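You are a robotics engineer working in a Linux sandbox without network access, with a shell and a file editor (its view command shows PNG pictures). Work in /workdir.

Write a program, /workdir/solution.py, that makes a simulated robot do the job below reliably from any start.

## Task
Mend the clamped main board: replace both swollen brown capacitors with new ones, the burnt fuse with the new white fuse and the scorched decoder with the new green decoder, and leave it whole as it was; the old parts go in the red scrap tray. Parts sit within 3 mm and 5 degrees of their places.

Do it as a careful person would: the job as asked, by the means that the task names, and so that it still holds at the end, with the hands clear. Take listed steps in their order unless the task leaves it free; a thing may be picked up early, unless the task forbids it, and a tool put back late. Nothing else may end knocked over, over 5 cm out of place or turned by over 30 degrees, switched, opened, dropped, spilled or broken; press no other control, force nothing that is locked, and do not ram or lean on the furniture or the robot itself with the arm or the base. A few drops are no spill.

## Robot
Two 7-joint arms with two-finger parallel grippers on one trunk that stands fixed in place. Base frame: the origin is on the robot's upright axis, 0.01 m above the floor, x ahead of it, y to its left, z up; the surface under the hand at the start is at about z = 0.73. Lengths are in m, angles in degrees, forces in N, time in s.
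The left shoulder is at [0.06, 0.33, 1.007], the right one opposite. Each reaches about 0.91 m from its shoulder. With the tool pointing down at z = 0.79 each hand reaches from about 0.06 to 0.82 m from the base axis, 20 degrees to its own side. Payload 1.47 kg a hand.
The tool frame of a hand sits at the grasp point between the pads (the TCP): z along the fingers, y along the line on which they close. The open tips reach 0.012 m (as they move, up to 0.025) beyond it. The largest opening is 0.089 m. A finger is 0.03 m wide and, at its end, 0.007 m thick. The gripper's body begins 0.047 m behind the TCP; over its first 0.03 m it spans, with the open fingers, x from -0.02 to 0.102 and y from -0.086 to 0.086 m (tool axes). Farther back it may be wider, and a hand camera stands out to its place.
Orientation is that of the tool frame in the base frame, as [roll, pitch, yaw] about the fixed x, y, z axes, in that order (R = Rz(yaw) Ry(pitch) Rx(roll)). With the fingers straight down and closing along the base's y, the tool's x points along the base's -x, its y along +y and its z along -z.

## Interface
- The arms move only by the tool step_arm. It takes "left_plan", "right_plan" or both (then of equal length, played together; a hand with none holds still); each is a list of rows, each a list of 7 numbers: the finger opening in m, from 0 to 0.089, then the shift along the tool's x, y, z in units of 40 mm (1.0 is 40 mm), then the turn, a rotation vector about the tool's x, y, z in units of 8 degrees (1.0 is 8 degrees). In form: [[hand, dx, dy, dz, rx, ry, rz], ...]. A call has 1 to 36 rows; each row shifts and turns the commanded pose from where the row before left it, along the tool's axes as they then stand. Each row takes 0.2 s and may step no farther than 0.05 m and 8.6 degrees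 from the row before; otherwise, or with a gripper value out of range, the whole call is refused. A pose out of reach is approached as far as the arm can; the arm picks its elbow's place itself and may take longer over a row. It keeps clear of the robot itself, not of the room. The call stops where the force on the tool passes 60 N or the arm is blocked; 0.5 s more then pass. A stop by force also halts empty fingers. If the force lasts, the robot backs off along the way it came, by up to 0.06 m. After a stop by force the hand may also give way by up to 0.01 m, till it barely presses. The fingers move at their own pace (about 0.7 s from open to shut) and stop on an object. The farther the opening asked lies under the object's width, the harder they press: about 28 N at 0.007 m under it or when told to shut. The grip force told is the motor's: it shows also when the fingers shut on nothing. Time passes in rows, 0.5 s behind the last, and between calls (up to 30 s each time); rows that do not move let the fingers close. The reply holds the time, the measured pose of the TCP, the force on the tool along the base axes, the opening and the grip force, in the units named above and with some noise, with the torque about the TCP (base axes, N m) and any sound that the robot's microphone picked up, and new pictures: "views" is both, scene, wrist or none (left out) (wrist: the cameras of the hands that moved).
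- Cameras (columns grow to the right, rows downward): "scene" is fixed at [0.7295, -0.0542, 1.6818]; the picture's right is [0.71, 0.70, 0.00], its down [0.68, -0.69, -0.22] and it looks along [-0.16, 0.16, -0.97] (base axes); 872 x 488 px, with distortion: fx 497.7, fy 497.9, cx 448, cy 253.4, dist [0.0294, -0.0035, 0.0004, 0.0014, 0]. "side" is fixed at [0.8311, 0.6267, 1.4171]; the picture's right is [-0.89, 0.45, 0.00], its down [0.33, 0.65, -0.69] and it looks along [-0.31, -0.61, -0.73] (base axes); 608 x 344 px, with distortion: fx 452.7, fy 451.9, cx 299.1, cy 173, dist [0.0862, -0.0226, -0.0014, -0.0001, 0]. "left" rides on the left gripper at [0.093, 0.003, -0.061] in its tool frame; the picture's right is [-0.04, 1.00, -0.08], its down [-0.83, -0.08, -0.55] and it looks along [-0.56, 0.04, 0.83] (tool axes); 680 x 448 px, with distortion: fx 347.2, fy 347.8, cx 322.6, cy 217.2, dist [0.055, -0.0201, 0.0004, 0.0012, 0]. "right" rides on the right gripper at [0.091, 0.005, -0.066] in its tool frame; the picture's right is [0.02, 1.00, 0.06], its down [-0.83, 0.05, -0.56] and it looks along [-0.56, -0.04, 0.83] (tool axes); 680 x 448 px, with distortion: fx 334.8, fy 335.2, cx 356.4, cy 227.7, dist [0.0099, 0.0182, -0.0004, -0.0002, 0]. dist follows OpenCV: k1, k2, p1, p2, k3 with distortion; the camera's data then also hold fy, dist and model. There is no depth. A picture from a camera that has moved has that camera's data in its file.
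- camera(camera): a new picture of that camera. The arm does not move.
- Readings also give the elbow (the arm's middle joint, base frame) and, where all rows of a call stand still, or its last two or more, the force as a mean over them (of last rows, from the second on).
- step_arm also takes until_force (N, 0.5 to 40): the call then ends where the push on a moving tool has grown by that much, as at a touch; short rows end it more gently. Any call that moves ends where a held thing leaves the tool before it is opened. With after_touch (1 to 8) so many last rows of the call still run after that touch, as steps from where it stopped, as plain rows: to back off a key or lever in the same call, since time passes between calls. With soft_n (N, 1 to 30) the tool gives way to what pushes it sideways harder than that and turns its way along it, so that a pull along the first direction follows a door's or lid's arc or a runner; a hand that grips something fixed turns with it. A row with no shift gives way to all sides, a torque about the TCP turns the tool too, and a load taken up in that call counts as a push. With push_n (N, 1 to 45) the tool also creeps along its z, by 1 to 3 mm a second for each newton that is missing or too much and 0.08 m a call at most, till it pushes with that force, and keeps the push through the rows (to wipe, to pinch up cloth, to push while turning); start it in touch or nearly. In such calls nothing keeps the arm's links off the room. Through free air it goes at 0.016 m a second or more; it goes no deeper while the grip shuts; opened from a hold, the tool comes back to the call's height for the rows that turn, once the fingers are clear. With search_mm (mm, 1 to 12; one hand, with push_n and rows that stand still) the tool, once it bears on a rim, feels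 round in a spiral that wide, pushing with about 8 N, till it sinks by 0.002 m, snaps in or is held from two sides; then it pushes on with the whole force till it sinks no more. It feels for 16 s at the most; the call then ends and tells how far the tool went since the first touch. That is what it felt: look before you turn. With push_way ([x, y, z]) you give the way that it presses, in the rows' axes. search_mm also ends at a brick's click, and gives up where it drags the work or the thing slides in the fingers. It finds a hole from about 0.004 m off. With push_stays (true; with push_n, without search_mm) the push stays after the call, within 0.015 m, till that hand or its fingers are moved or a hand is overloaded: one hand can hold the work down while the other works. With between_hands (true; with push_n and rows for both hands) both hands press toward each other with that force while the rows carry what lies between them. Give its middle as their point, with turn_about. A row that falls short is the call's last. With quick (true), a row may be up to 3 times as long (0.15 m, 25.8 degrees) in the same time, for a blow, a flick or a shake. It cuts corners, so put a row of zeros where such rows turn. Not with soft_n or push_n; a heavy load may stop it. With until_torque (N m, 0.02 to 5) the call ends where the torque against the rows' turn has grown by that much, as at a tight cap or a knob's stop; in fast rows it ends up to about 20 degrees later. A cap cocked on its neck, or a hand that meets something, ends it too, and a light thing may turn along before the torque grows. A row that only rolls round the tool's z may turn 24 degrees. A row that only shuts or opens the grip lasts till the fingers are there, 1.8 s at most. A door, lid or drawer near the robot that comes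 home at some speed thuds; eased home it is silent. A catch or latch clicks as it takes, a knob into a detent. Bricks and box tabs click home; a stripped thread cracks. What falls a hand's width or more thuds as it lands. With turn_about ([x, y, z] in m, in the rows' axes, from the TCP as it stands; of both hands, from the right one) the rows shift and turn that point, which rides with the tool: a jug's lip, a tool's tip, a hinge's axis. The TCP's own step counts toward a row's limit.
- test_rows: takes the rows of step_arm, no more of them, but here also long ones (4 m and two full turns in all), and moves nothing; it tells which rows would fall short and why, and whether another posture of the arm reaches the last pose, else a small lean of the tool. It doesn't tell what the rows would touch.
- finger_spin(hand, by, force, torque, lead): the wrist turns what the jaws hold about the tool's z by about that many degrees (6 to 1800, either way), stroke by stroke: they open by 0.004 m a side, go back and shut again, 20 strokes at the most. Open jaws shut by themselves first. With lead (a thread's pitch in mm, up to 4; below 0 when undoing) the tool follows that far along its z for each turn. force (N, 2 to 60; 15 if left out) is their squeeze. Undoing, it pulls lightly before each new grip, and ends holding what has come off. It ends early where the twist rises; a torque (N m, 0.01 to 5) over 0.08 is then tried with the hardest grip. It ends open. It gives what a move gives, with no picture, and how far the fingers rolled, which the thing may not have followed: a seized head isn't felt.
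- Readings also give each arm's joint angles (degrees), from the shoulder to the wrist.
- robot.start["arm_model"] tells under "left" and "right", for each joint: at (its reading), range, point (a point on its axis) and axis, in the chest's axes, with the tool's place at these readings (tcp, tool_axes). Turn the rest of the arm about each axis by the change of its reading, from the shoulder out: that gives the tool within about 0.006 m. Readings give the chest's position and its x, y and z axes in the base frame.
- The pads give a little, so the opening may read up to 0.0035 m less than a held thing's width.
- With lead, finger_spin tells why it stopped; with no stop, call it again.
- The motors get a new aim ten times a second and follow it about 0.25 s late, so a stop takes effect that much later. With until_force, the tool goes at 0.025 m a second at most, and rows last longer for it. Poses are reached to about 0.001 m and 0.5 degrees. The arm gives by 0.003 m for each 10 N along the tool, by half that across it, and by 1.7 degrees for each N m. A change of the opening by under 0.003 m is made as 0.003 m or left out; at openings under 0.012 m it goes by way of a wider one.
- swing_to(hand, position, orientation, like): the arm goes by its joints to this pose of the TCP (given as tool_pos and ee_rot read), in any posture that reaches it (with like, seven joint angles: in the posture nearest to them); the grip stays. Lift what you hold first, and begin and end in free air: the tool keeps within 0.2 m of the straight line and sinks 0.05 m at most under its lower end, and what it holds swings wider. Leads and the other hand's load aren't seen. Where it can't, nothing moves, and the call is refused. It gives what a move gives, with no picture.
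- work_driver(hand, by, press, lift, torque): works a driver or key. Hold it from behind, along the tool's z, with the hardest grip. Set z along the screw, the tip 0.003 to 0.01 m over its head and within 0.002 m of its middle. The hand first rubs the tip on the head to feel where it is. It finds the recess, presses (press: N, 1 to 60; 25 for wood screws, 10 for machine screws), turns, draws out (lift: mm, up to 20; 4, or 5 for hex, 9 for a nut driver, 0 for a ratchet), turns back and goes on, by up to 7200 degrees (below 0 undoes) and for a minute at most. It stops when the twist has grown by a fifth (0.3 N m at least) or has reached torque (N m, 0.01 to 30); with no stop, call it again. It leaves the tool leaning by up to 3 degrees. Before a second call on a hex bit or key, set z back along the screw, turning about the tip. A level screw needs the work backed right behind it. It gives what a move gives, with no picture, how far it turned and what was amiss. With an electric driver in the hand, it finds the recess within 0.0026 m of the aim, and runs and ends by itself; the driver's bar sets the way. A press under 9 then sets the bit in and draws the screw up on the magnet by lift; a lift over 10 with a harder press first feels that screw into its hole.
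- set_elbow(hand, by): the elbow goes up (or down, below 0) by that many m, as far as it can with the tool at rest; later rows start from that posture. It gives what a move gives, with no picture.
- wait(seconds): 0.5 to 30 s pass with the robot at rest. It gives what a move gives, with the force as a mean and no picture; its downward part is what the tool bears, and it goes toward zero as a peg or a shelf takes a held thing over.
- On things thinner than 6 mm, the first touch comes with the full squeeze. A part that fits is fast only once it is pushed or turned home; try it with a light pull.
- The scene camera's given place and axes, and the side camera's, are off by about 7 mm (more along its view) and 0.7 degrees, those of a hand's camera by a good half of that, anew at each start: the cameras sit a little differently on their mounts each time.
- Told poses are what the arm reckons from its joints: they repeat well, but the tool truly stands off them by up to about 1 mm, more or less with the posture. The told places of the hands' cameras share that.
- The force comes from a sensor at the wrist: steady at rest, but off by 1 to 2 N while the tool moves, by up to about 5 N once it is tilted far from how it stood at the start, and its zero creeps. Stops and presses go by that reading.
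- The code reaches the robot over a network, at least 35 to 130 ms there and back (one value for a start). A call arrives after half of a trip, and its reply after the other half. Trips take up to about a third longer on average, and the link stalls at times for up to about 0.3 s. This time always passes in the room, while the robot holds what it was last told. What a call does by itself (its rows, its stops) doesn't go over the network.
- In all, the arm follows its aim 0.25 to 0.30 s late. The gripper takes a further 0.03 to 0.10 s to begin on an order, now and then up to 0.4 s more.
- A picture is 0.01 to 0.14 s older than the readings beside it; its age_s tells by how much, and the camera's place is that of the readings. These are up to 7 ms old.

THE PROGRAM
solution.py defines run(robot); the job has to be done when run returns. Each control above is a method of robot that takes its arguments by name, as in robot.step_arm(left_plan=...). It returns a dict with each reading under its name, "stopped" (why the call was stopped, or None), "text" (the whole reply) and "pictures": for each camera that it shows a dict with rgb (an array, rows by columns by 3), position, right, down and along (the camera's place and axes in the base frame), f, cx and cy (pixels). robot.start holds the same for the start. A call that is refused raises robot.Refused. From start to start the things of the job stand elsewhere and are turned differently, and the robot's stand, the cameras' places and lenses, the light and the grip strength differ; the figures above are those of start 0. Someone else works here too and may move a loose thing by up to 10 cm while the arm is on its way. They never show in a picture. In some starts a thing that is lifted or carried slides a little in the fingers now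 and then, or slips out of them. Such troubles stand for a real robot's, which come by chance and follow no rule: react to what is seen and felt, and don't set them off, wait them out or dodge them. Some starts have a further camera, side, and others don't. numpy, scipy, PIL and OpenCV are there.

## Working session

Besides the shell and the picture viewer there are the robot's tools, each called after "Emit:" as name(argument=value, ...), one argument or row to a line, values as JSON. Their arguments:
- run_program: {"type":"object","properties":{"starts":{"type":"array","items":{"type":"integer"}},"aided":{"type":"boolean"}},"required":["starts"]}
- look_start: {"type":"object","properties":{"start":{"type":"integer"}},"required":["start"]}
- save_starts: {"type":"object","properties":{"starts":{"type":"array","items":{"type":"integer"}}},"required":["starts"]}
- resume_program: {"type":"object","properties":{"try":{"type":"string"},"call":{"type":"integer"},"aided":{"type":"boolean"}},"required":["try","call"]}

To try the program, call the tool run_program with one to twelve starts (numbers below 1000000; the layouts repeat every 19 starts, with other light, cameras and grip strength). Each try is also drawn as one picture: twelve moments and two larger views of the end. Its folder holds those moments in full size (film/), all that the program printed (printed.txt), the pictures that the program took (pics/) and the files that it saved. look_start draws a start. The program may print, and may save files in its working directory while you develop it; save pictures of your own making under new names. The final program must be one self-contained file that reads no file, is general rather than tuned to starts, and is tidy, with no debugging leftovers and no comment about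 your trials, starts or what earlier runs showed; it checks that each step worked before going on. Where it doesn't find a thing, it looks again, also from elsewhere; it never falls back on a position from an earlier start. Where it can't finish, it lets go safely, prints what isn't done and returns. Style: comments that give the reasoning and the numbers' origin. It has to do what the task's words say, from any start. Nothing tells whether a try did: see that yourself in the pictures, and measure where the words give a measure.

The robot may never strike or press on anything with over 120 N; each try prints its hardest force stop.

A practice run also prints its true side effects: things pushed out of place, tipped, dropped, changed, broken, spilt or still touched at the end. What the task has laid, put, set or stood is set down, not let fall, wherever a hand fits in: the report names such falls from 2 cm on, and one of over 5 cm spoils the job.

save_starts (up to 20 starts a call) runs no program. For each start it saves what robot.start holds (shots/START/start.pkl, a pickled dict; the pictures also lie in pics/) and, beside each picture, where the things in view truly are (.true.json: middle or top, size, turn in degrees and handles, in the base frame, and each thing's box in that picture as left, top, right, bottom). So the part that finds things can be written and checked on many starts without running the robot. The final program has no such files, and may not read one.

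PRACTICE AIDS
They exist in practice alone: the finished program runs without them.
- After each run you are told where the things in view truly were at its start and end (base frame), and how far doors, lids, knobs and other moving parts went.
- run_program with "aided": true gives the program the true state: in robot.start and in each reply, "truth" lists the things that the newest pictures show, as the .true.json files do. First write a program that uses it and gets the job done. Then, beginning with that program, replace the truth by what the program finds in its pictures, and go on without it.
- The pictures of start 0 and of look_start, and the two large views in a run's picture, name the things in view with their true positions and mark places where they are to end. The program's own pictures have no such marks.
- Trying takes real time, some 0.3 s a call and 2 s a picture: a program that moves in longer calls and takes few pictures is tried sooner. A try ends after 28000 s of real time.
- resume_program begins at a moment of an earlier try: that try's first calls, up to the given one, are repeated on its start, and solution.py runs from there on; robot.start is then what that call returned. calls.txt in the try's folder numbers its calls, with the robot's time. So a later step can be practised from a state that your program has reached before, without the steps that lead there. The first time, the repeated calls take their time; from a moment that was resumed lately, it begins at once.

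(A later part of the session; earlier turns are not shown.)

Emit:
run_program(
  starts=[1,2,3],
)

```text
start 1: the program ran to its end; ended at 890 s after 562 calls; force stops 0; side effects: mb decoder is still touched; picture: runs/013_start1/film.png
truly, at the start (base frame, m): clamped main board middle [0.616, -0.095, 0.771], turned -86.0 degrees; new blue capacitor middle [0.673, 0.147, 0.763], turned -66.0 degrees; new blue capacitor middle [0.653, 0.084, 0.763], turned 75.0 degrees; new white fuse middle [0.584, 0.019, 0.755], turned -144.0 degrees; new green decoder middle [0.475, -0.01, 0.752], turned -163.0 degrees; tin shield cover middle [0.637, -0.142, 0.795], turned -86.0 degrees; swollen brown capacitor middle [0.584, -0.032, 0.796], turned -86.0 degrees; swollen brown capacitor middle [0.641, -0.028, 0.796], turned -86.0 degrees; burnt fuse middle [0.578, -0.096, 0.787], turned -86.0 degrees; red scrap tray top [0.666, -0.352, 0.756], turned -83.0 degrees; slate work mat middle [0.612, -0.114, 0.754], turned -83.0 degrees; red scrap tray middle [0.666, -0.352, 0.765], turned -83.0 degrees
truly, at the end (base frame, m): clamped main board middle [0.615, -0.095, 0.771], turned -86.0 degrees; new blue capacitor middle [0.583, -0.032, 0.796], turned -87.0 degrees; new blue capacitor middle [0.64, -0.028, 0.796], turned -85.0 degrees; new white fuse middle [0.584, 0.019, 0.755], turned -145.0 degrees; new green decoder middle [0.421, 0.052, 0.9], turned -117.0 degrees; tin shield cover middle [0.448, -0.143, 0.761], turned -6.0 degrees; swollen brown capacitor middle [0.697, -0.385, 0.767], turned -139.0 degrees; swollen brown capacitor middle [0.646, -0.341, 0.767], turned -120.0 degrees; burnt fuse middle [0.668, -0.383, 0.759],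 turned -164.0 degrees; scorched decoder middle [0.656, -0.375, 0.764], turned -75.0 degrees; red scrap tray top [0.666, -0.352, 0.756], turned -83.0 degrees; slate work mat middle [0.612, -0.114, 0.754], turned -83.0 degrees; blue cloth middle [0.573, -0.557, 0.765], its own corners [[0.703, -0.605, 0.745], [0.657, -0.53, 0.745], [0.509, -0.495, 0.745], [0.442, -0.639, 0.766]], 28% lying open; red scrap tray middle [0.666, -0.352, 0.765], turned -83.0 degrees
Trouble: the new fuse cannot be gripped where it lies
Trouble: the new fuse cannot be gripped where it lies
Trouble: the new fuse cannot be gripped where it lies
Trouble: a move of the right arm was refused (it found no way there; nothing moved)
~~^^^^^^^^^^^^
  File "solution.py", line 1688, in g
    try: r=f(*a,**k)
           ~^^^^^^^^
  File "solution.py", line 1593, in fit_new
    if self.push_in(arm, seat):
       ~~~~~~~~~~~~^^^^^^^^^^^
  File "solution.py", line 1691, in g
    if L.fails>MAXFAIL: raise RuntimeError('too many failures')
                        ^^^^^^^^^^^^^^^^^^^^^^^^^^^^^^^^^^^^^^^
RuntimeError: too many failures

start 2: the program ran to its end; ended at 707 s after 461 calls; force stops 0; side effects: mb fuse is still touched; picture: runs/013_start2/film.png
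truly, at the start (base frame, m): clamped main board middle [0.66, -0.006, 0.764], turned -88.0 degrees; new blue capacitor middle [0.822, 0.246, 0.749], turned 71.0 degrees; new blue capacitor middle [0.801, 0.136, 0.749], turned 3.0 degrees; new white fuse middle [0.656, 0.331, 0.749], turned 44.0 degrees; new green decoder middle [0.56, 0.147, 0.742], turned -178.0 degrees; tin shield cover middle [0.679, -0.051, 0.787], turned -88.0 degrees; swollen brown capacitor middle [0.632, 0.055, 0.788], turned -88.0 degrees; swollen brown capacitor middle [0.687, 0.057, 0.788], turned -88.0 degrees; burnt fuse middle [0.625, -0.005, 0.779], turned -88.0 degrees; red scrap tray top [0.669, -0.215, 0.75], turned -96.0 degrees; red scrap tray middle [0.669, -0.215, 0.761], turned -96.0 degrees; slate work mat middle [0.67, 0.017, 0.748], turned -96.0 degrees; blue cloth middle [0.592, -0.488, 0.759], its own corners [[0.716, -0.55, 0.739], [0.679, -0.47, 0.739], [0.535, -0.419, 0.739], [0.453, -0.554, 0.761]], 28% lying open
truly, at the end (base frame, m): clamped main board middle [0.66, -0.007, 0.764], turned -88.0 degrees; new blue capacitor middle [0.631, 0.055, 0.788], turned -89.0 degrees; new blue capacitor middle [0.686, 0.057, 0.788], turned -89.0 degrees; new white fuse middle [0.445, -0.057, 0.908], turned 34.0 degrees; new green decoder middle [0.56, 0.147, 0.742], turned -178.0 degrees; tin shield cover middle [0.678, -0.051, 0.787], turned -88.0 degrees; swollen brown capacitor middle [0.707, -0.19, 0.761], turned 43.0 degrees; swollen brown capacitor middle [0.652, -0.214, 0.761], turned -119.0 degrees; burnt fuse middle [0.687, -0.243, 0.753], turned -108.0 degrees; red scrap tray top [0.669, -0.215, 0.75], turned -96.0 degrees; slate work mat middle [0.67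, 0.017, 0.748], turned -96.0 degrees; red scrap tray middle [0.669, -0.215, 0.761], turned -96.0 degrees
Trouble: the new capacitor cannot be handed over as it is held
Trouble: the new capacitor cannot be handed over as it is held
Trouble: there is no room to put the new fuse down
Trouble: there is no room to put the new fuse down
^^^^^^^^^^^^^^^^^^^^^^^^^^
  File "solution.py", line 1688, in g
    try: r=f(*a,**k)
           ~^^^^^^^^
  File "solution.py", line 1428, in set_aside
    t = self.put_down(arm, points, free, useful)
  File "solution.py", line 1691, in g
    if L.fails>MAXFAIL: raise RuntimeError('too many failures')
                        ^^^^^^^^^^^^^^^^^^^^^^^^^^^^^^^^^^^^^^^
RuntimeError: too many failures

start 3: the program ran to its end; ended at 657 s after 368 calls; force stops 0; side effects: mb can1 is still touched; picture: runs/013_start3/film.png
truly, at the start (base frame, m): clamped main board middle [0.6, -0.016, 0.771], turned -88.0 degrees; new blue capacitor middle [0.682, 0.216, 0.763], turned -125.0 degrees; new blue capacitor middle [0.706, 0.153, 0.755], turned 25.0 degrees; new white fuse middle [0.5, 0.207, 0.755], turned 71.0 degrees; new green decoder middle [0.507, -0.041, 0.756], turned 0.0 degrees; tin shield cover middle [0.619, -0.062, 0.795], turned -88.0 degrees; swollen brown capacitor middle [0.57, 0.048, 0.796], turned -88.0 degrees; swollen brown capacitor middle [0.627, 0.05, 0.796], turned -88.0 degrees; burnt fuse middle [0.562, -0.015, 0.786], turned -88.0 degrees; red scrap tray top [0.622, -0.264, 0.756], turned -88.0 degrees; red scrap tray middle [0.622, -0.264, 0.767], turned -88.0 degrees; slate work mat middle [0.59, -0.023, 0.754], turned -88.0 degrees
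truly, at the end (base frame, m): clamped main board middle [0.599, -0.016, 0.771], turned -88.0 degrees; new blue capacitor middle [0.678, 0.107, 1.154], turned -103.0 degrees; new blue capacitor middle [0.706, 0.153, 0.755], turned 25.0 degrees; new white fuse middle [0.5, 0.207, 0.755], turned 71.0 degrees; new green decoder middle [0.507, -0.041, 0.756], turned 0.0 degrees; tin shield cover middle [0.619, -0.062, 0.795], turned -88.0 degrees; swollen brown capacitor middle [0.652, -0.251, 0.771], turned -118.0 degrees; swollen brown capacitor middle [0.605, -0.251, 0.767], turned -121.0 degrees; burnt fuse middle [0.562, -0.015, 0.786], turned -88.0 degrees; red scrap tray top [0.622, -0.264, 0.756], turned -88.0 degrees; blue cloth middle [0.581, -0.535, 0.765], its own corners [[0.712, -0.579, 0.745], [0.665, -0.505, 0.745], [0.515, -0.474, 0.745], [0.452, -0.619, 0.766]], 28% lying open; red scrap tray middle [0.622, -0.264, 0.767], turned -88.0 degrees; slate work mat middle [0.59, -0.023, 0.754], turned -88.0 degrees
Trouble: the new capacitor did not go in
Trouble: the new capacitor did not go in
Trouble: the new capacitor did not go in
e 929, in swing
    stopped = self.order(self.robot.swing_to, hand=self.name, position=target[:3, 3].tolist(),
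                         orientation=angles.tolist(), like=joints.tolist())
  File "solution.py", line 901, in order
    raise NoWay("a move of the %s arm was refused (%s)" % (self.name, refusal))
<run_path>.NoWay: a move of the left arm was refused (it found no way there; nothing moved)
```

```bash
cd /workdir/runs; for d in 013*; do tail -1 $d/log.txt; ls -l --time-style=+%T $d/log.txt $d/rec.pkl | awk '{print $5,$6}'; done
```

```text
# END real 1163 s cpu 57
50187 23:40:38
# END real 803 s cpu 52
50823 23:34:38
# END real 889 s cpu 36
34146 23:36:04ls: cannot access '013_start1/rec.pkl': No such file or directory
ls: cannot access '013_start2/rec.pkl': No such file or directory
ls: cannot access '013_start3/rec.pkl': No such file or directory
```

```bash
cd /workdir && wc -l src/*.py dev/*.py && cat src/a_geometry.py src/c_arm.py
```

```text
   162 src/a_geometry.py
   311 src/b1_vision.py
   209 src/b2_parts.py
   104 src/b3_bench.py
   194 src/c_arm.py
   662 src/d_job.py
    49 dev/base.py
    30 dev/cal1.py
    52 dev/cal2.py
    15 dev/e0.py
    22 dev/e1.py
    39 dev/e2.py
    54 dev/e3.py
    23 dev/e4.py
    47 dev/e5.py
    39 dev/e6.py
    73 dev/e7.py
    77 dev/e8.py
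    34 dev/e9.py
     8 dev/ed.py
    49 dev/fing.py
    26 dev/fing2.py
    25 dev/kin.py
    11 dev/lay.py
    71 dev/log.py
    16 dev/mont.py
    24 dev/off.py
    18 dev/p1.py
     6 dev/p2.py
    20 dev/r12.py
    22 dev/st.py
    34 dev/t1.py
    20 dev/t2.py
    10 dev/t3.py
    22 dev/t4.py
    21 dev/t4b.py
    24 dev/t5.py
    29 dev/t6.py
    21 dev/t7.py
    12 dev/t8.py
    31 dev/vis.py
    16 dev/z.py
    10 dev/z2.py
    24 dev/z3.py
  2766 total
import itertools
from functools import lru_cache

import cv2
import numpy as np
from scipy import ndimage
from scipy.spatial.transform import Rotation

MM = 0.001
X, Y, Z = np.eye(3)


class Failed(Exception):
    """A step did not work; the message says which."""


# ---------------------------------------------------------------- geometry
# A pose is a 4 x 4 matrix. Angles are in degrees.

def unit(v):
    v = np.asarray(v, float)
    return v / np.linalg.norm(v, axis=-1, keepdims=True)


def pose(rotation=np.eye(3), place=(0, 0, 0)):
    t = np.eye(4)
    t[:3, :3], t[:3, 3] = rotation[:3, :3], place
    return t


def shift(by):
    return pose(place=by)


def turn(axis, angle):
    """The rotation about a unit axis, by Rodrigues' formula."""
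    x, y, z = axis
    cross = np.array([[0, -z, y], [z, 0, -x], [-y, x, 0]])
    a = np.radians(angle)
    return pose(np.eye(3) + np.sin(a) * cross + (1 - np.cos(a)) * cross @ cross)


def nudge(six):
    """The pose for a shift in mm and a rotation vector in degrees."""
    return pose(Rotation.from_rotvec(six[3:6], degrees=True).as_matrix(), np.asarray(six[:3]) * MM)


def inverse(t):
    return pose(t[:3, :3].T, -t[:3, :3].T @ t[:3, 3])


def apply(t, points):
    return np.asarray(points, float) @ t[:3, :3].T + t[:3, 3]


def frame(z, y, place=(0, 0, 0)):
    """The pose with this z axis whose y axis is as near to y as it can be."""
    z = unit(z)
    x = unit(np.cross(y, z))
    return pose(np.column_stack([x, np.cross(z, x), z]), place)


def turn_between(a, b):
    """The rotation vector that takes pose a to pose b, in a's axes."""
    return Rotation.from_matrix(a[:3, :3].T @ b[:3, :3]).as_rotvec(degrees=True)


def blend(a, b, share):
    turned = a @ nudge(np.r_[0, 0, 0, turn_between(a, b) * share])
    return pose(turned, a[:3, 3] + (b[:3, 3] - a[:3, 3]) * share)


def heading(v):
    return np.degrees(np.arctan2(v[1], v[0]))


def apart(a, b):
    """The distance and the angle between two poses."""
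    return np.linalg.norm(a[:3, 3] - b[:3, 3]), np.linalg.norm(turn_between(a, b))


def moved(t, six):
    """A pose shifted and turned on the spot, along and about the axes of its parent frame."""
    return shift(t[:3, 3]) @ nudge(six) @ pose(t)


class Box:
    """A box from corner lo to corner hi in the frame t."""

    def __init__(self, t, lo, hi):
        lo, hi = np.minimum(lo, hi), np.maximum(lo, hi)
        self.t, self.half = t @ shift((lo + hi) / 2), (hi - lo) / 2

    def distance(self, points):
        """From each point to the surface; below 0 inside."""
        out = np.abs((points - self.t[:3, 3]) @ self.t[:3, :3]) - self.half
        return np.linalg.norm(np.maximum(out, 0), axis=-1) + np.minimum(out.max(-1), 0)

    def between(self, eye, points):
        """Whether the box cuts the line of sight from the eye to each point."""
        start, way = (eye - self.t[:3, 3]) @ self.t[:3, :3], (points - eye) @ self.t[:3, :3] + 1e-12
        a, b = (-self.half - start) / way, (self.half - start) / way
        return np.maximum(np.minimum(a, b).max(-1), 0.1) < np.minimum(np.maximum(a, b).min(-1), 1)

    def widened(self, by):
        return Box(self.t, -self.half - [by, by, 0], self.half + [by, by, 0])

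    def corners(self):
        return apply(self.t, np.array(list(itertools.product((-1, 1), repeat=3))) * self.half)

    def surface(self, step):
        axes = [np.linspace(-1, 1, int(np.ceil(2 * h / step)) + 1) for h in self.half]
        grid = np.stack(np.meshgrid(*axes), -1).reshape(-1, 3)
        return apply(self.t, grid[np.abs(grid).max(1) == 1] * self.half)


# ---------------------------------------------------------------- the hand

OPEN = 0.089
FINGER_HALF_WIDTH = 0.015


def tip(opening):
    """How far the finger tips stand beyond the TCP. The fingers swing on 54.8 mm links, which
    stand straight at 18 mm of opening; the ends of this arc are the data sheet's 12 and 25 mm."""
    return 0.0246 - 0.0548 + np.sqrt(0.0548 ** 2 - (opening / 2 - 0.009) ** 2)


def hand_boxes(t, opening):
    """The gripper's outline in mm: first both finger ends and both fingers, then what is behind."""
    inner, end = opening / 2 / MM, tip(opening) / MM
    boxes = []
    for wide, near, far, back, front in ((16, 0, 7, 10, 0), (16, 0, 13.5, 41, 10), (15, 3, 24, 72, 41),
                                         (8, 20, 38, 72, 50), (8, 35, 52, 90, 60)):
        boxes += [((-wide, s * (inner + near), end - back), (wide, s * (inner + far), end - front)) for s in (-1, 1)]
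    boxes += [((-28, -55, -80), (28, 55, -47)), ((-40, -55, -170), (40, 55, -80)),      # body
              ((-62, -20, -123), (-30, 20, -80)), ((-55, -55, -300), (55, 55, -170)),   # plug, wrist
              ((68, -22, -104), (112, 22, -56)), ((30, -6, -130), (80, 6, -85))]        # camera, bracket
    return [Box(t, np.array(lo) * MM, np.array(hi) * MM) for lo, hi in boxes]


@lru_cache(None)
def hand_skin(opening):
    boxes = hand_boxes(pose(), opening)
    return np.vstack([box.surface(0.005 if i < 4 else 0.014) for i, box in enumerate(boxes)])


def hand_clear(t, opening, boxes, by=0.0):
    """Whether a hand at pose t keeps that far from all the boxes."""
    skin = apply(t, hand_skin(round(opening, 3)))
    return all(box.distance(skin).min() > by for box in boxes)


def pointing_down(yaw, tilt=0, roll=0):
    """Fingers down, the camera on the side that yaw names. Tilt swings the tips toward that side
    (the camera rises), roll swings them along the line on which they close."""
    return turn(Z, yaw) @ turn(X, 180) @ turn(Y, tilt) @ turn(X, roll)


def placed(attitude, tool_point, place):
    """The pose with this attitude that brings a point of the tool to a place."""
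    return pose(attitude, place - attitude[:3, :3] @ tool_point)


# ---------------------------------------------------------------- the arms

class Slipped(Failed):
    """What the hand held has left it."""


class NoWay(Failed):
    """The robot refused a move."""


class Arm:
    """One arm: its kinematics, its readings, its plain moves and its feeling for forces."""

    def __init__(self, robot, name):
        self.robot, self.name = robot, name
        self.side = 1 if name == "left" else -1
        model = robot.start["arm_model"][name]
        chest = pose(np.array(robot.start["chest axes"]).T, robot.start["chest position"])
        self.zero, self.limits = np.array(model["at"]), np.array(model["range"])
        self.pivots, self.axes = apply(chest, model["point"]), unit(np.array(model["axis"]) @ chest[:3, :3].T)
        self.tool = chest @ pose(np.array(model["tool_axes"]).T, model["tcp"])
        self.shoulder = self.pivots[0]
        self.load, self.held = None, None       # the kind of part in the hand, and its pose in the tool's frame
        self.level = None                       # the hand's attitude when it took the part
        self.heard = ""
        self.read(robot.start)
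        self.aim, self.grip, self.tare = self.at, min(self.width, OPEN), self.force
        self.eye = inverse(self.at) @ View(robot.start["pictures"][name]).t
        self.eye_correction = np.zeros(6)

    def read(self, reply):
        rotation = Rotation.from_euler("xyz", reply[self.name + "_ee_rot"], degrees=True).as_matrix()
        self.at = pose(rotation, reply[self.name + "_tool_pos"])
        self.force = np.array(reply[self.name + "_force"])
        self.width = reply[self.name + "_grip_width"]
        self.joints = np.array(reply[self.name + "_joint angles"])
        self.heard += str(reply.get("heard") or "")

    def forward(self, joints):
        """The tool's pose, and each joint's pivot and axis, at these joint angles."""
        t, pivots, axes = pose(), [], []
        for pivot, axis, angle in zip(self.pivots, self.axes, joints - self.zero):
            pivots.append(t[:3, :3] @ pivot + t[:3, 3])
            axes.append(t[:3, :3] @ axis)
            step = turn(axis, angle)
            step[:3, 3] = pivot - step[:3, :3] @ pivot
            t = t @ step
        return t @ self.tool, np.array(pivots), np.array(axes)

    def solve(self, target, joints):
        """Joint angles for a pose by damped least squares, or None. Joint 3, which swivels the
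        elbow, keeps its angle. A radian weighs as much as 0.3 m, about the hand's length."""
        joints = np.array(joints, float)
        for _ in range(25):
            t, pivots, axes = self.forward(joints)
            miss = np.r_[target[:3, 3] - t[:3, 3], 0.3 * t[:3, :3] @ np.radians(turn_between(t, target))]
            if np.linalg.norm(miss) < MM:
                joints[6] = (joints[6] + 180) % 360 - 180
                return joints
            jacobian = np.vstack([np.cross(axes, t[:3, 3] - pivots).T, 0.3 * axes.T])
            jacobian[:, 2] = 0
            step = np.degrees(jacobian.T @ np.linalg.solve(jacobian @ jacobian.T + 1e-4 * np.eye(6), miss))
            joints += step * min(1, 30 / np.abs(step[:6]).max())
            joints[:6] = np.clip(joints[:6], *self.limits[:6].T)
        return None

    def at_ease(self, joints):
        """Whether short moves are possible all round: every joint 15 degrees off its limits, and the
        elbow neither straight (23 degrees) nor so folded that the hand nears the upper arm (165)."""
        return (joints is not None and 40 < joints[3] < 154
                and np.all((joints > self.limits[:, 0] + 15) & (joints < self.limits[:, 1] - 15)))

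    def posture(self, target):
        """An easy posture for a pose, or None. The elbow is up, or swivelled a little if that keeps
        the forearm from rolling over, which would make a wide swing of the way there."""
        wrist = apply(target @ inverse(self.tool), self.pivots[6]) - 0.097 * target[:3, 2] - self.shoulder
        if not 0.22 < np.linalg.norm(wrist) < 0.72:     # upper arm 0.298 + forearm 0.351 + wrist offset 0.076
            return None
        found = []
        for swivel, bend in itertools.product((0, 30, -30), (50, -50)):
            joints = self.solve(target, [-self.side * (heading(wrist) + swivel), 30, self.side * swivel, 100, 0, bend, 0])
            if self.at_ease(joints) and abs(joints[4]) < 130:
                found.append(joints)
                if abs(joints[4]) < 90:
                    break
        return min(found, key=lambda joints: abs(joints[4]), default=None)

    def reaches(self, target):
        return self.posture(target) is not None

    def strain(self, target):
        """A cost for a pose: 1 with the camera turned to the shoulder, at full stretch or folded up."""
        wrist = apply(target, -0.28 * Z) - self.shoulder
        return (1 - unit(wrist[:2]) @ target[:2, 0]) / 2 + ramp(abs(np.linalg.norm(wrist) - 0.51), 0.09, 0.22)

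    def rows(self, targets, step):
        """Rows along straight lines through the targets, within the limits of a row."""
        rows, last = [], self.aim
        for target in targets:
            way, spin = target[:3, 3] - last[:3, 3], turn_between(last, target)
            count = int(max(1, np.ceil(np.linalg.norm(way) / step - 1e-6), np.ceil(np.linalg.norm(spin) / 8)))
            for i in range(count):
                axes = blend(last, target, i / count)[:3, :3]
                rows.append([float(v) for v in (self.grip, *(way @ axes / count / 0.04), *(spin / count / 8))])
            last = target
        return rows

    def order(self, control, **arguments):
        """Make a call, take its readings, and give the reason why it was stopped, if it was."""
        try:
            reply = control(**arguments)
        except self.robot.Refused as refusal:
            raise NoWay("a move of the %s arm was refused (%s)" % (self.name, refusal))
        self.read(reply)
        stopped = reply["stopped"] or ""
        if self.load and (self.width < 2 * MM or "left the tool" in stopped):
            lost, self.load, self.aim = self.load, None, self.at
            raise Slipped("the %s slipped out of the %s hand" % (lost.name, self.name))
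        return stopped

    def move(self, *targets, step=0.03, loaded=False, **options):
        """Go through the targets on straight lines. True if a touch (until_force) ended the move."""
        rows = self.rows(targets, step)
        for first in range(0, len(rows), 36):
            stopped = self.order(self.robot.step_arm, **{self.name + "_plan": rows[first:first + 36]}, **options)
            if stopped:
                break
        distance, angle = apart(self.at, targets[-1])
        short = not loaded and (distance > (8 + np.linalg.norm(self.force)) * MM or angle > 6)
        self.aim = self.at if stopped or short else targets[-1]
        touched = "as much as was asked" in stopped
        if (stopped or short) and not touched:
            raise Failed("the %s arm did not get there (%s)" % (self.name, stopped or "out of reach"))
        return touched

    def move_by(self, way, **options):
        return self.move(shift(way) @ self.aim, **options)

    def swing(self, target, joints):
        angles = Rotation.from_matrix(target[:3, :3]).as_euler("xyz", degrees=True)
        stopped = self.order(self.robot.swing_to, hand=self.name, position=target[:3, 3].tolist(),
                             orientation=angles.tolist(), like=joints.tolist())
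        self.aim = self.at if stopped else target
        if stopped:
            raise Failed("the %s arm was stopped (%s)" % (self.name, stopped))

    def settle(self, target):
        """Go to a pose exactly. Friction in the joints leaves a plain move a millimetre short; a
        shake that dies away frees them. What error is left is halved, lest it be overcorrected."""
        shake = (0, 1.6, 1.6, -1.2, -1.2, 0.9, 0.9, -0.6, -0.6, 0.3, 0.3, 0)
        for _ in range(4):
            self.move(*[shift(np.full(3, off * MM)) @ target for off in shake], step=0.012)
            error = np.linalg.norm((self.at[:3, 3] - target[:3, 3]) * [1, 1, 0.4])
            if error < 0.5 * MM and apart(self.at, target)[1] < 0.7:
                return
            self.aim = blend(target, self.at, 0.5 if error < 2 * MM else 0.9)

        self.load, self.grip = None, float(min(opening, OPEN))
        self.move(self.aim)

    def close_on(self, kind, t, width):
        """Shut the fingers on a part at pose t. The pads may give by 3.5 mm."""
        opening, self.tare = self.grip, self.force
        self.set_grip(0)
        if abs(self.width - width) > 3.5 * MM:
            self.set_grip(opening)
            raise Failed("the %s hand missed the %s" % (self.name, kind.name))
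        self.load, self.held, self.level = kind, inverse(self.at) @ t, self.at
        self.held[1, 3] = 0      # the pads centre it

    def touch(self, way):
        """Feel along a way at 10 mm/s; True if something is met. 3 N is just above the error of
        the force while the tool moves."""
        self.tare = self.force
        return self.move_by(way, step=2 * MM, until_force=3)

    def give(self):
        """How far the tool yields to a force: 0.7 mm/N, and as the arm turns about its shoulder,
        0.4 mm/N more at right angles to it."""
        out = unit((self.at[:3, 3] - self.shoulder) * [1, 1, 0])
        return (0.7 * np.eye(3) + 0.4 * (np.outer(out, Z) + np.outer(Z, out))) * MM

    def bear(self, force):
        """In touch, press down with that force (or pull, below 0) and not sideways."""
        self.move_by(0.9 * self.give() @ (self.force - self.tare - force * Z), loaded=True)

    def search(self):
        """In touch, feel round for a hole and push down into it."""
        stopped = self.order(self.robot.step_arm, **{self.name + "_plan": self.rows([self.aim] * 3, 1)},
                             push_n=15, push_way=(-self.aim[2, :3]).tolist(), search_mm=3)
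        self.aim = self.at if stopped else shift(self.give() @ (self.tare - self.force)) @ self.at
```

```bash
cd /workdir && sed -n 1,420p src/d_job.py
```

```text
# ---------------------------------------------------------------- moving about and looking

HOVER = 0.045       # clears the tallest parts on the board, which stand 37 mm high


class Workplace:
    """The two arms over the bench: getting about, and finding where things are."""

    def __init__(self, robot):
        self.robot, self.bench = robot, Bench()
        self.arms = [Arm(robot, "left"), Arm(robot, "right")]

    def other(self, arm):
        return self.arms[arm is self.arms[0]]

    def nearest(self, point):
        return min(self.arms, key=lambda arm: np.linalg.norm(point - arm.shoulder))

    def load_boxes(self, arm):
        return [arm.load.box(arm.at @ arm.held, self.bench.k)] if arm.load else []

    def skin(self, arm):
        """Points on a hand and on what it holds, in the tool's frame."""
        load = [arm.load.box(arm.held, self.bench.k).surface(0.008)] if arm.load else []
        return np.vstack([hand_skin(round(arm.width, 3)), *load])

    def park(self, arm):
        """Out of the cameras' way and the other arm's: in front of its shoulder, a hand's length up."""
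        place = pose(pointing_down(0), (0.35, arm.side * 0.38, 0.97))
        if apart(arm.aim, place)[0] > 0.01:
            self.travel(arm, place, alone=False)

    def travel(self, arm, target, alone=True):
        """Go to a pose in free air: up, across by the joints, and down. The way is raised and drawn
        to the arm's own side until it is clear. Unless both hands work together, the other one parks."""
        other = self.other(arm)
        if alone:
            self.park(other)
        boxes = self.bench.obstacles() + hand_boxes(other.at, other.width) + self.load_boxes(other)
        skin, joints = self.skin(arm), arm.posture(target)
        if joints is None:
            raise Failed("a place is out of the %s arm's reach" % arm.name)

        def room(poses):
            points = np.vstack([apply(t, skin) for t in poses])
            return min(box.distance(points).min() for box in boxes)

        def rising(t, extra):
            up = shift(Z * (extra + max(0, self.bench.level(0) + 0.065 - apply(t, skin)[:, 2].min()))) @ t
            return up, shift(0.6 * extra * unit((arm.shoulder + 0.3 * X - t[:3, 3]) * [1, 1, 0])) @ up

        distance, angle = apart(arm.aim, target)
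        if distance < 0.15 and angle < 25 and arm.at_ease(arm.solve(target, arm.joints)):
            if room(blend(arm.aim, target, share) for share in np.linspace(0, 1, 6)) > 4 * MM:
                arm.move(target)
                return
        ways = []
        for extra in (0, 0.03, 0.06, 0.1, 0.16):
            start, end = rising(arm.aim, extra), rising(target, extra)
            first, last = arm.solve(start[1], arm.joints), arm.solve(end[1], joints)
            if first is not None and last is not None:
                path = [arm.forward(q)[0] for q in np.linspace(first, last, 12)]
                ways.append((room(path[1:-1]), start, path, end, last))
                if ways[-1][0] > 0.02:
                    break
        if not ways:
            raise Failed("no way was found for the %s arm" % arm.name)
        _, start, path, end, joints = max(ways, key=lambda way: way[0])
        if apart(arm.aim, start[1])[0] > 4 * MM:
            arm.move(*start)
        try:
            arm.swing(end[1], joints)
        except NoWay:       # the robot allows only narrow swings; this one is known to be clear
            arm.move(*path[1:6], loaded=True)
            arm.swing(end[1], joints)
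        if apart(end[1], target)[0] > 0.1 * MM:
            arm.move(end[0], target)

    def look(self, arm=None):
        """A picture from a hand's camera, or from the scene camera."""
        name = arm.name if arm else "scene"
        hands = [box for a in self.arms for box in hand_boxes(a.at, a.width)[:-2 if a is arm else None]]
        return View(self.robot.camera(camera=name)["pictures"][name], hands, arm.eye_correction if arm else np.zeros(6))

    def look_at(self, arm, point, distance, yaw=0, tilt=34):
        """A picture with the point a little above its middle, clear of the fingers. At a tilt of 34
        degrees the camera looks straight down; what is too far or near for that is viewed at a slant."""
        boxes = self.bench.obstacles()
        for slant, share, farther in itertools.product((0, -10, 10, -20, 20, -30, 30), (1, 0.7, 0.4, 0), (1, 1.2)):
            attitude = pointing_down(heading(point - arm.shoulder) + yaw * share, tilt + slant)
            target = placed(attitude, apply(arm.eye, np.array([0, -0.15, 1]) * distance * farther), point)
            if hand_clear(target, arm.width, boxes, 0.045 if arm.load else 0.02) and arm.reaches(target):
                self.travel(arm, target)
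                return self.look(arm)
        raise Failed("a place could not be viewed")

    def spot_board(self, view, middle, half):
        """Take the board's rough place from the biggest green rectangle in a view, if there is one.
        The grey cover and the brown capacitors tell its ends apart."""
        bench = self.bench
        points = grid(shift([*middle[:2], bench.level(0)]), half, half, 0.004)
        rgb, seen = view.ground(points)
        score, t = best_rectangles(ramp(green(rgb), 0.3, 0.6) * seen, points, np.ptp(bench.PLATE, axis=0)[:2] * bench.k,
                                   angles=range(0, 180, 3))[0]
        if score < 0.4:
            return False
        tops = np.vstack([grid(shift(seat.place + seat.old.size[2] / 2 * Z), *seat.old.size[:2] / 2, 0.003).reshape(-1, 3)
                          for seat in (*bench.capacitors, bench.cover)]) * bench.k
        if bench.board_print is None:
            bench.board = min((t, t @ turn(Z, 180)), key=lambda t: green(view.colours(view.project(apply(t, tops)))).mean())
        else:
            bench.board = min((t, t @ turn(Z, 180)), key=lambda t: apart(t, bench.board)[1])
        return True

    def find_board(self, arm):
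        """Find the board roughly and give a picture of it from above."""
        ahead = np.array([0.6, 0, self.bench.level(0)])      # the middle of what both arms reach
        for first_look in (self.look, lambda: self.look_at(arm, ahead, 0.38)):
            if self.spot_board(first_look(), ahead, 0.4):
                view = self.look_at(arm, self.bench.board[:3, 3], 0.27)
                if self.spot_board(view, self.bench.board[:3, 3], 0.2):
                    return view
        raise Failed("the main board was not found")

    def calibrate(self, arm):
        """Find how the camera truly sits on a hand, together with the board's pose and scale: the
        hand's own fingers and the board's outline must fit in pictures from all sides."""
        bench, shots = self.bench, []
        for distance, yaw, tilt, opening in ((0.21, -80, 34, 0.02), (0.2, -30, 5, 0.05), (0.21, 0, 55, OPEN),
                                             (0.2, 30, 10, 0.02), (0.21, 80, 34, OPEN)):
            arm.set_grip(opening)
            shots.append((self.look_at(arm, bench.board[:3, 3], distance, yaw, tilt), arm.at, arm.width))
        correction = np.zeros(6)

        def corrected(view, place):
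            return lambda x: view.t @ inverse(view.t @ nudge(correction + x[:6])) @ place(x)

        def board(x):
            return bench.board @ nudge([*x[6:9], 0, 0, x[9]])

        fingers = [Finger(view, width, side, corrected(view, lambda x, at=at: at))
                   for view, at, width in shots for side in (-1, 1)]
        plates = [Outline(view, bench.PLATE, green, corrected(view, lambda x: scaled(board(x), bench.k + x[10])))
                  for view, _, _ in shots]
        correction = fit(fingers, (4, 4, 6, 0.3, 0.3, 0.3), (24, 12, 6, 3, 2))[0]
        x, support = fit(fingers + plates, (4, 4, 6, 0.5, 0.5, 0.5, 10, 10, 10, 3, 0.04), (20, 12, 6, 3, 2, 2))
        if support < 0.45:
            raise Failed("the %s camera's pictures of the board do not agree" % arm.name)
        arm.eye_correction, bench.board, bench.k = correction + x[:6], board(x), bench.k + x[10]
        for view, _, _ in shots:
            view.t = view.t @ nudge(arm.eye_correction)
        return [(view, scaled(bench.board, bench.k)) for view, _, _ in shots]

    def overview(self, arm, x=0.07, y=0.18):
        """A wide picture of the bench, so far beyond the board and to this arm's side of it."""
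        middle = self.bench.board[:3, 3] + [x, y * arm.side, 0]
        return self.look_at(arm, middle, 0.36, -heading(middle - arm.shoulder), 40)

    def find_tray(self, views):
        bench = self.bench
        points = grid(shift([*bench.board[:2, 3], bench.level(bench.MAT_TOP)]), 0.3, 0.5, 0.004)
        rgb, seen = map(np.array, zip(*(view.ground(points) for view in views)))
        size = bench.TRAY * bench.k if bench.tray is None else bench.tray_size
        score, t = best_rectangles((red(rgb) * seen).sum(0) / np.maximum(seen.sum(0), 1), points, 2 * size[:2],
                                   angles=range(0, 180, 5))[0]
        solid = Box(pose(), size * [-1, -1, 0], size).corners()
        x, support = fit([Outline(view, solid, red, lambda x: t @ nudge(x) @ np.diag([1 + x[6], 1 + x[7], 1, 1]), 0.3)
                          for view in views], (8, 8, 0.5, 0.1, 0.1, 5, 0.05, 0.05), (15, 8, 4, 3))
        if score < 0.3 or support < 0.35:
            raise Failed("the scrap tray was not found")
        bench.tray, bench.tray_size = t @ nudge(x), size * [1 + x[6], 1 + x[7], 1]

    def find_mat(self, views):
        bench = self.bench
        points = grid(shift([*bench.board[:2, 3], bench.level(bench.MAT_TOP)]), 0.25, 0.5, 0.004)
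        standing = bench.fixtures() + [Box(bench.tray, bench.tray_size * [-1, -1, 0], bench.tray_size)]
        rgb, seen = map(np.array, zip(*(view.ground(points, standing) for view in views)))
        likeness = ((cool(rgb) * seen).sum(0) + 0.007) / (seen.sum(0) + 0.01)       # what is hidden is likely mat
        _, t = best_rectangles(likeness, points, np.multiply(bench.MAT[1][:2], 2 * bench.k * MM), angles=range(50, 131, 2))[0]
        if apply(inverse(t), bench.tray[:3, 3])[0] < 0:
            t = t @ turn(Z, 180)

        def place(x):
            return scaled(t @ nudge(x), bench.k)

        edges = [Outline(view, block(*bench.MAT) * [1, 1, 0.02], cool, place, 0.5, standing) for view in views]
        t = t @ nudge(fit(edges, (15, 8, 0.05, 0.01, 0.01, 3), (20, 10, 5, 3))[0])
        holders = [Outline(view, block(*corners), red, place, 0.5) for view in views for corners in bench.HOLDERS]
        x, support = fit(edges + holders, (3, 3, 0.05, 0.01, 0.01, 1), (4, 3, 2))
        if support < 0.3:
            raise Failed("the mat was not found")
        bench.mat = t @ nudge(x)

    def survey(self):
        """Learn the cameras' places, the board with its print, the tray and the mat."""
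        bench = self.bench = Bench()
        for arm in self.arms:
            arm.eye_correction = np.zeros(6)
            self.park(arm)
        self.find_board(self.arms[0])
        sightings, overviews = [], []
        for arm in self.arms:
            sightings += self.calibrate(arm)
            overviews.append(self.overview(arm))
        bench.board[2, 3] = np.mean([t[2, 3] for _, t in sightings])
        bench.k = np.mean([t[2, 2] for _, t in sightings])
        bench.board_print = Print(sightings, 0.074, 0.044, bench.on_board())
        lid = shift(bench.cover.place + COVER.size[2] / 2 * Z)
        bench.cover_print = Print([(view, t @ lid) for view, t in sightings], *COVER.size[:2] / 2 - 2 * MM)
        self.find_tray(overviews)
        self.find_mat(overviews)
        for view in overviews:
            self.note_loose(view, view.t[:3, 3] + 0.35 * view.t[:3, 2], 0.33, 0.0014)

    def register(self, view, seat):
        """Bring the board's pose up to date from its print, for it creeps on the mat as it is worked
        on. The fit is best at the seat, and it takes in this arm's own error there."""
        bench = self.bench
        behind = bench.on_board() + [box for arm in self.arms for box in self.load_boxes(arm)]
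        rough = scaled(bench.board_print.search(view, scaled(bench.board, bench.k), 0.03, range(-10, 11, 2), behind),
                       1 / bench.k)
        patches = Patches(view, bench.board_print, lambda x: scaled(rough @ nudge(x), bench.k), seat.place, behind)
        x, support = fit([patches], (3, 3, 1, 0.5, 0.5, 2), (8, 3, 2))
        if support < 0.3:
            return False
        found, foot = rough @ nudge(x), seat.place * [1, 1, 0] * bench.k
        bench.board = placed(turn(Z, heading(found[:3, 0])), foot, np.r_[apply(found, foot)[:2], bench.level(0)])
        return True

    def hover(self, arm, seat, t):
        """Go over a pose that is given in the board's frame, look where the board is now, and give
        that pose in the base frame."""
        bench = self.bench
        self.travel(arm, shift(HOVER * Z) @ bench.board @ t, alone=False)
        if not self.register(self.look(arm), seat):
            if not self.register(self.look_at(arm, bench.board[:3, 3], 0.22), seat):
                if not self.register(self.find_board(arm), seat):
                    raise Failed("the board's print was not recognised")
        if apart(arm.aim, shift(HOVER * Z) @ bench.board @ t)[0] > 5 * MM:
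            self.travel(arm, shift(HOVER * Z) @ bench.board @ t, alone=False)
        return bench.board @ t

    def note_loose(self, view, middle, half, step):
        """Note the new parts that a view shows in a square, in place of those noted there before."""
        bench = self.bench
        found = [(kind, t) for _, kind, t in sorted(bench.spot_loose(view, middle, half, step), key=lambda f: -f[0])]

        def outdated(kind, t):
            inside = np.abs(t[:2, 3] - middle[:2]).max() < half - 0.015 and view.sees(t[None, :3, 3], bench.fixtures())[0]
            return kind is not COVER and (inside or any(apart(t, new)[0] < 0.015 for _, new in found))

        bench.loose = found + [entry for entry in bench.loose if not outdated(*entry)]

    def take_note(self, kind, near, within):
        """Take the nearest part of a kind off the list of loose parts and give its pose, or None."""
        loose = self.bench.loose
        distance, index = min(((np.linalg.norm(t[:2, 3] - near[:2]), i) for i, (other, t) in enumerate(loose)
                               if other is kind), default=(np.inf, 0))
        return loose.pop(index)[1] if distance < within else None

    def examine(self, kind, place):
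        """The exact pose of a part that seems to lie at a place, from two close-ups, or None."""
        bench, arm = self.bench, self.nearest(place)
        if arm.grip < OPEN:
            arm.set_grip(OPEN)
        views = [self.look_at(arm, place, 0.2)]
        self.note_loose(views[0], place, 0.13, 0.001)
        guess = self.take_note(kind, place, 0.12)
        if guess is None:
            return None
        along = kind.rest_frame(guess)[:3, 0] * 0.07        # this view shows an end
        beside = min((guess[:3, 3] + along, guess[:3, 3] - along), key=lambda p: abs(np.linalg.norm(p - arm.shoulder) - 0.65))
        views.append(self.look_at(arm, beside, 0.2))
        t, support = measure_loose(kind, views, guess, bench.k, bench.fixtures())
        if support < 0.55:
            return None
        rest = kind.rest_frame(t)
        flat = pose(turn(Z, heading(rest[:3, 0])), bench.onto_ground(t[:3, 3]) + kind.footprint[2] * bench.k / 2 * Z)
        if apart(rest, flat)[0] < 2 * MM and kind.flatness(t) > 0.995:      # the ground's height is known better
            flat = flat @ kind.lying
            outlines = [o for view in views for o in kind.outlines(view, lambda x: moved(flat, x), bench.k, bench.fixtures())]
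            t = moved(flat, fit(outlines, (2, 2, 0.02, 0.02, 0.02, 4), (4, 3, 2))[0])
        return t @ key_turn(kind, [(view, t) for view in views], bench.k, True) if kind.prongs else t

    def find(self, kind):
        """The pose of a loose part: first where one was last seen, then all over the bench."""
        left, right = self.arms
        for arm, x, y in ((None, 0, 0), (left, 0.07, 0.18), (right, 0.07, 0.18), (left, -0.1, 0), (right, 0.14, -0.05)):
            if arm:
                view = self.overview(arm, x, y)
                self.note_loose(view, view.t[:3, 3] + 0.35 * view.t[:3, 2], 0.33, 0.0014)
            for place in [t[:3, 3] for other, t in self.bench.loose if other is kind][:3]:
                t = self.examine(kind, place)
                if t is not None:
                    return t
        raise Failed("no %s was found" % kind.name)

    def find_cover(self):
        """The pose of the cover that was set aside, by the print on its top."""
        bench, lid = self.bench, shift(COVER.size[2] / 2 * Z)
        last = next(t for kind, t in bench.loose if kind is COVER)
        for distance, within, angles in ((0.2, 0.02, range(-12, 13, 4)), (0.28, 0.11, range(0, 360, 5)), (0.2, 0.02, range(0, 360, 5))):
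            view = self.look_at(self.nearest(last[:3, 3]), last[:3, 3], distance)
            rough = scaled(bench.cover_print.search(view, scaled(last, bench.k) @ lid, within, angles) @ inverse(lid), 1 / bench.k)
            x, support = fit([Patches(view, bench.cover_print, lambda x: scaled(rough @ nudge(x), bench.k) @ lid)],
                             (3, 3, 0.05, 0.05, 0.05, 4), (6, 3, 2))
            if support > 0.3:
                last = rough @ nudge(x)
                if distance < 0.25:
                    self.take_note(COVER, last[:3, 3], 1)
                    return last
        raise Failed("the shield cover was not found")


# ---------------------------------------------------------------- the repair

PLAY = 0.014        # open fingers leave 7 mm on each side of a part


class Repair(Workplace):
    """The steps of the job."""

    def seat_grips(self, arm, seat):
        """The grips with which an arm can work at a seat, in the part's frame, the best first."""
        bench = self.bench
        seated, boxes = bench.seated(seat), bench.obstacles(0.5 * MM, but=[seat])
        for grip in sorted(seat.new.seat_grips(bench.k), key=lambda grip: grip.cost + arm.strain(seated @ grip.t)):
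            if grip.on(seated).clear(boxes, PLAY) and arm.reaches(shift(0.02 * Z) @ seated @ grip.t):
                yield grip

    def plan_pull(self, arm, seat):
        """A grip on the seated part, and a pose in the board's frame in which the other hand's shut
        fingers hold the board down. The closer they are to the part, the less it can lever the board up."""
        bench, helper = self.bench, self.other(arm)
        boxes, seated = bench.obstacles(2 * MM), bench.seated(seat)
        foot = np.multiply(bench.CLAMP[0][1][:2], MM)
        ahead = (heading(bench.board[:3, 0]) + 45) % 90 - 45
        presses = []
        for x, y, lean in itertools.product(range(-70, 71, 10), range(-36, 37, 12), (55, 45, 30)):
            spot = np.array([x, y, 0]) * MM
            lever = max(((foot + s * seat.place[:2]) / (foot + s * spot[:2])).max() for s in (-1, 1))
            t = placed(pointing_down(ahead, 0, -helper.side * lean), [0, -helper.side * 7 * MM, tip(0)],
                       apply(bench.board, spot * bench.k))
            if (t[1, 3] - seated[1, 3]) * helper.side > 0 and hand_clear(shift(MM * Z) @ t, 0, boxes):
                presses.append((2 * np.log(lever), t))
        grips = [(grip.cost + arm.strain(seated @ grip.t), grip) for grip in self.seat_grips(arm, seat)]
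        for (_, grip), (_, press) in sorted(itertools.product(grips, presses), key=lambda pair: pair[0][0] + pair[1][0]):
            hand = seated @ grip.t
            if (np.linalg.norm(apply(hand, -0.12 * Z) - apply(press, -0.12 * Z)) > 0.13     # the bodies, roughly
                    and hand_clear(hand, grip.width + PLAY, hand_boxes(press, 0), 0.01) and helper.reaches(press)):
                return grip, inverse(bench.board) @ press
        raise Failed("the hands cannot both get at the %s" % seat.old.name)

    def pull_out(self, arm, seat):
        """Pull a part straight up out of its seat, with a force that grows until it comes, while
        the other hand holds the board down."""
        bench, helper = self.bench, self.other(arm)
        grip, press = self.plan_pull(arm, seat)
        self.park(arm)
        helper.set_grip(0)
        helper.move(shift(6 * MM * Z) @ self.hover(helper, seat, press), step=0.012)
        if not helper.touch(-0.012 * Z):
            raise Failed("the board was not felt")
        for force in (12, 20):
            helper.bear(force)
        arm.set_grip(grip.width + PLAY)
        target = self.hover(arm, seat, shift(seat.place * bench.k) @ grip.t)
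        arm.settle(target)
        arm.close_on(seat.holds, bench.seated(seat), grip.width)
        arm.heard, start = "", arm.at
        for force in range(0, 49, 3):
            if force > 15:
                helper.bear(min(1.3 * force, 50))
            arm.bear(-force)
            if "pop" in arm.heard or arm.at[2, 3] > start[2, 3] + 5 * MM:
                seat.holds = None
                break
        else:
            raise Failed("the %s did not come out" % seat.old.name)
        arm.move(pose(start, [*start[:2, 3], arm.aim[2, 3]]), shift(HOVER * Z) @ start, step=0.008)
        helper.bear(0)
        self.park(helper)

    def put_down(self, arm, points, free, useful=lambda t: True):
        """Set the held part down where a level map has most room for it and the fingers, turned so
        that its pose is useful. Gives that pose."""
        bench, kind = self.bench, arm.load
        step, boxes = np.linalg.norm(points[0, 1] - points[0, 0]), bench.obstacles(2 * MM)
        axes = unit([points[0, 1] - points[0, 0], points[1, 0] - points[0, 0]])
        room = np.float32(ndimage.distance_transform_edt(np.pad(free, 1)) - ndimage.distance_transform_edt(~np.pad(free, 1)))[1:-1, 1:-1] * step
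        part = kind.box(arm.held, bench.k).surface(step)
        shape = np.vstack([part, hand_skin(round(arm.width + PLAY, 3))]) - arm.held[:3, 3]
        options = []
        for spin in range(-180, 180, 20):
            attitude = turn(Z, spin) @ pose(arm.level)
            around = apply(attitude, shape)
            lowest = min(around[len(part):, 2].min(), apply(attitude @ pose(arm.held), kind.solid * bench.k)[:, 2].min())
            cells = np.int32(np.round(around[around[:, 2] < lowest + 0.025] @ axes.T / step))
            size = np.abs(cells).max()
            footprint = np.zeros((2 * size + 1,) * 2, np.uint8)
            footprint[cells[:, 1] + size, cells[:, 0] + size] = 1
            merit = (np.minimum(cv2.erode(room, footprint), 0.03)
                     - 0.03 * np.linalg.norm(points - points.mean((0, 1)), axis=-1))
            for index in np.argsort(-merit, axis=None)[:60:10]:
                t = placed(attitude, arm.held[:3, 3], points.reshape(-1, 3)[index] - lowest * Z)
                options.append((merit.flat[index] - 0.008 * (arm.strain(t) + abs(spin) / 180), t))
        for _, t in sorted(options, key=lambda option: -option[0]):
            if hand_clear(shift(2 * MM * Z) @ t, arm.width + PLAY, boxes) and arm.reaches(t) and useful(t @ arm.held):
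                break
        else:
            raise Failed("there is no room to put the %s down" % kind.name)
        self.travel(arm, shift(HOVER * Z) @ t)
        arm.tare = arm.force
        if not arm.move(shift(8 * MM * Z) @ t, until_force=3) and not arm.touch(-0.02 * Z):
            raise Failed("no ground was felt under the %s" % kind.name)
        arm.bear(0.5)
        t = arm.at @ arm.held
        arm.set_grip(arm.width + PLAY)
```

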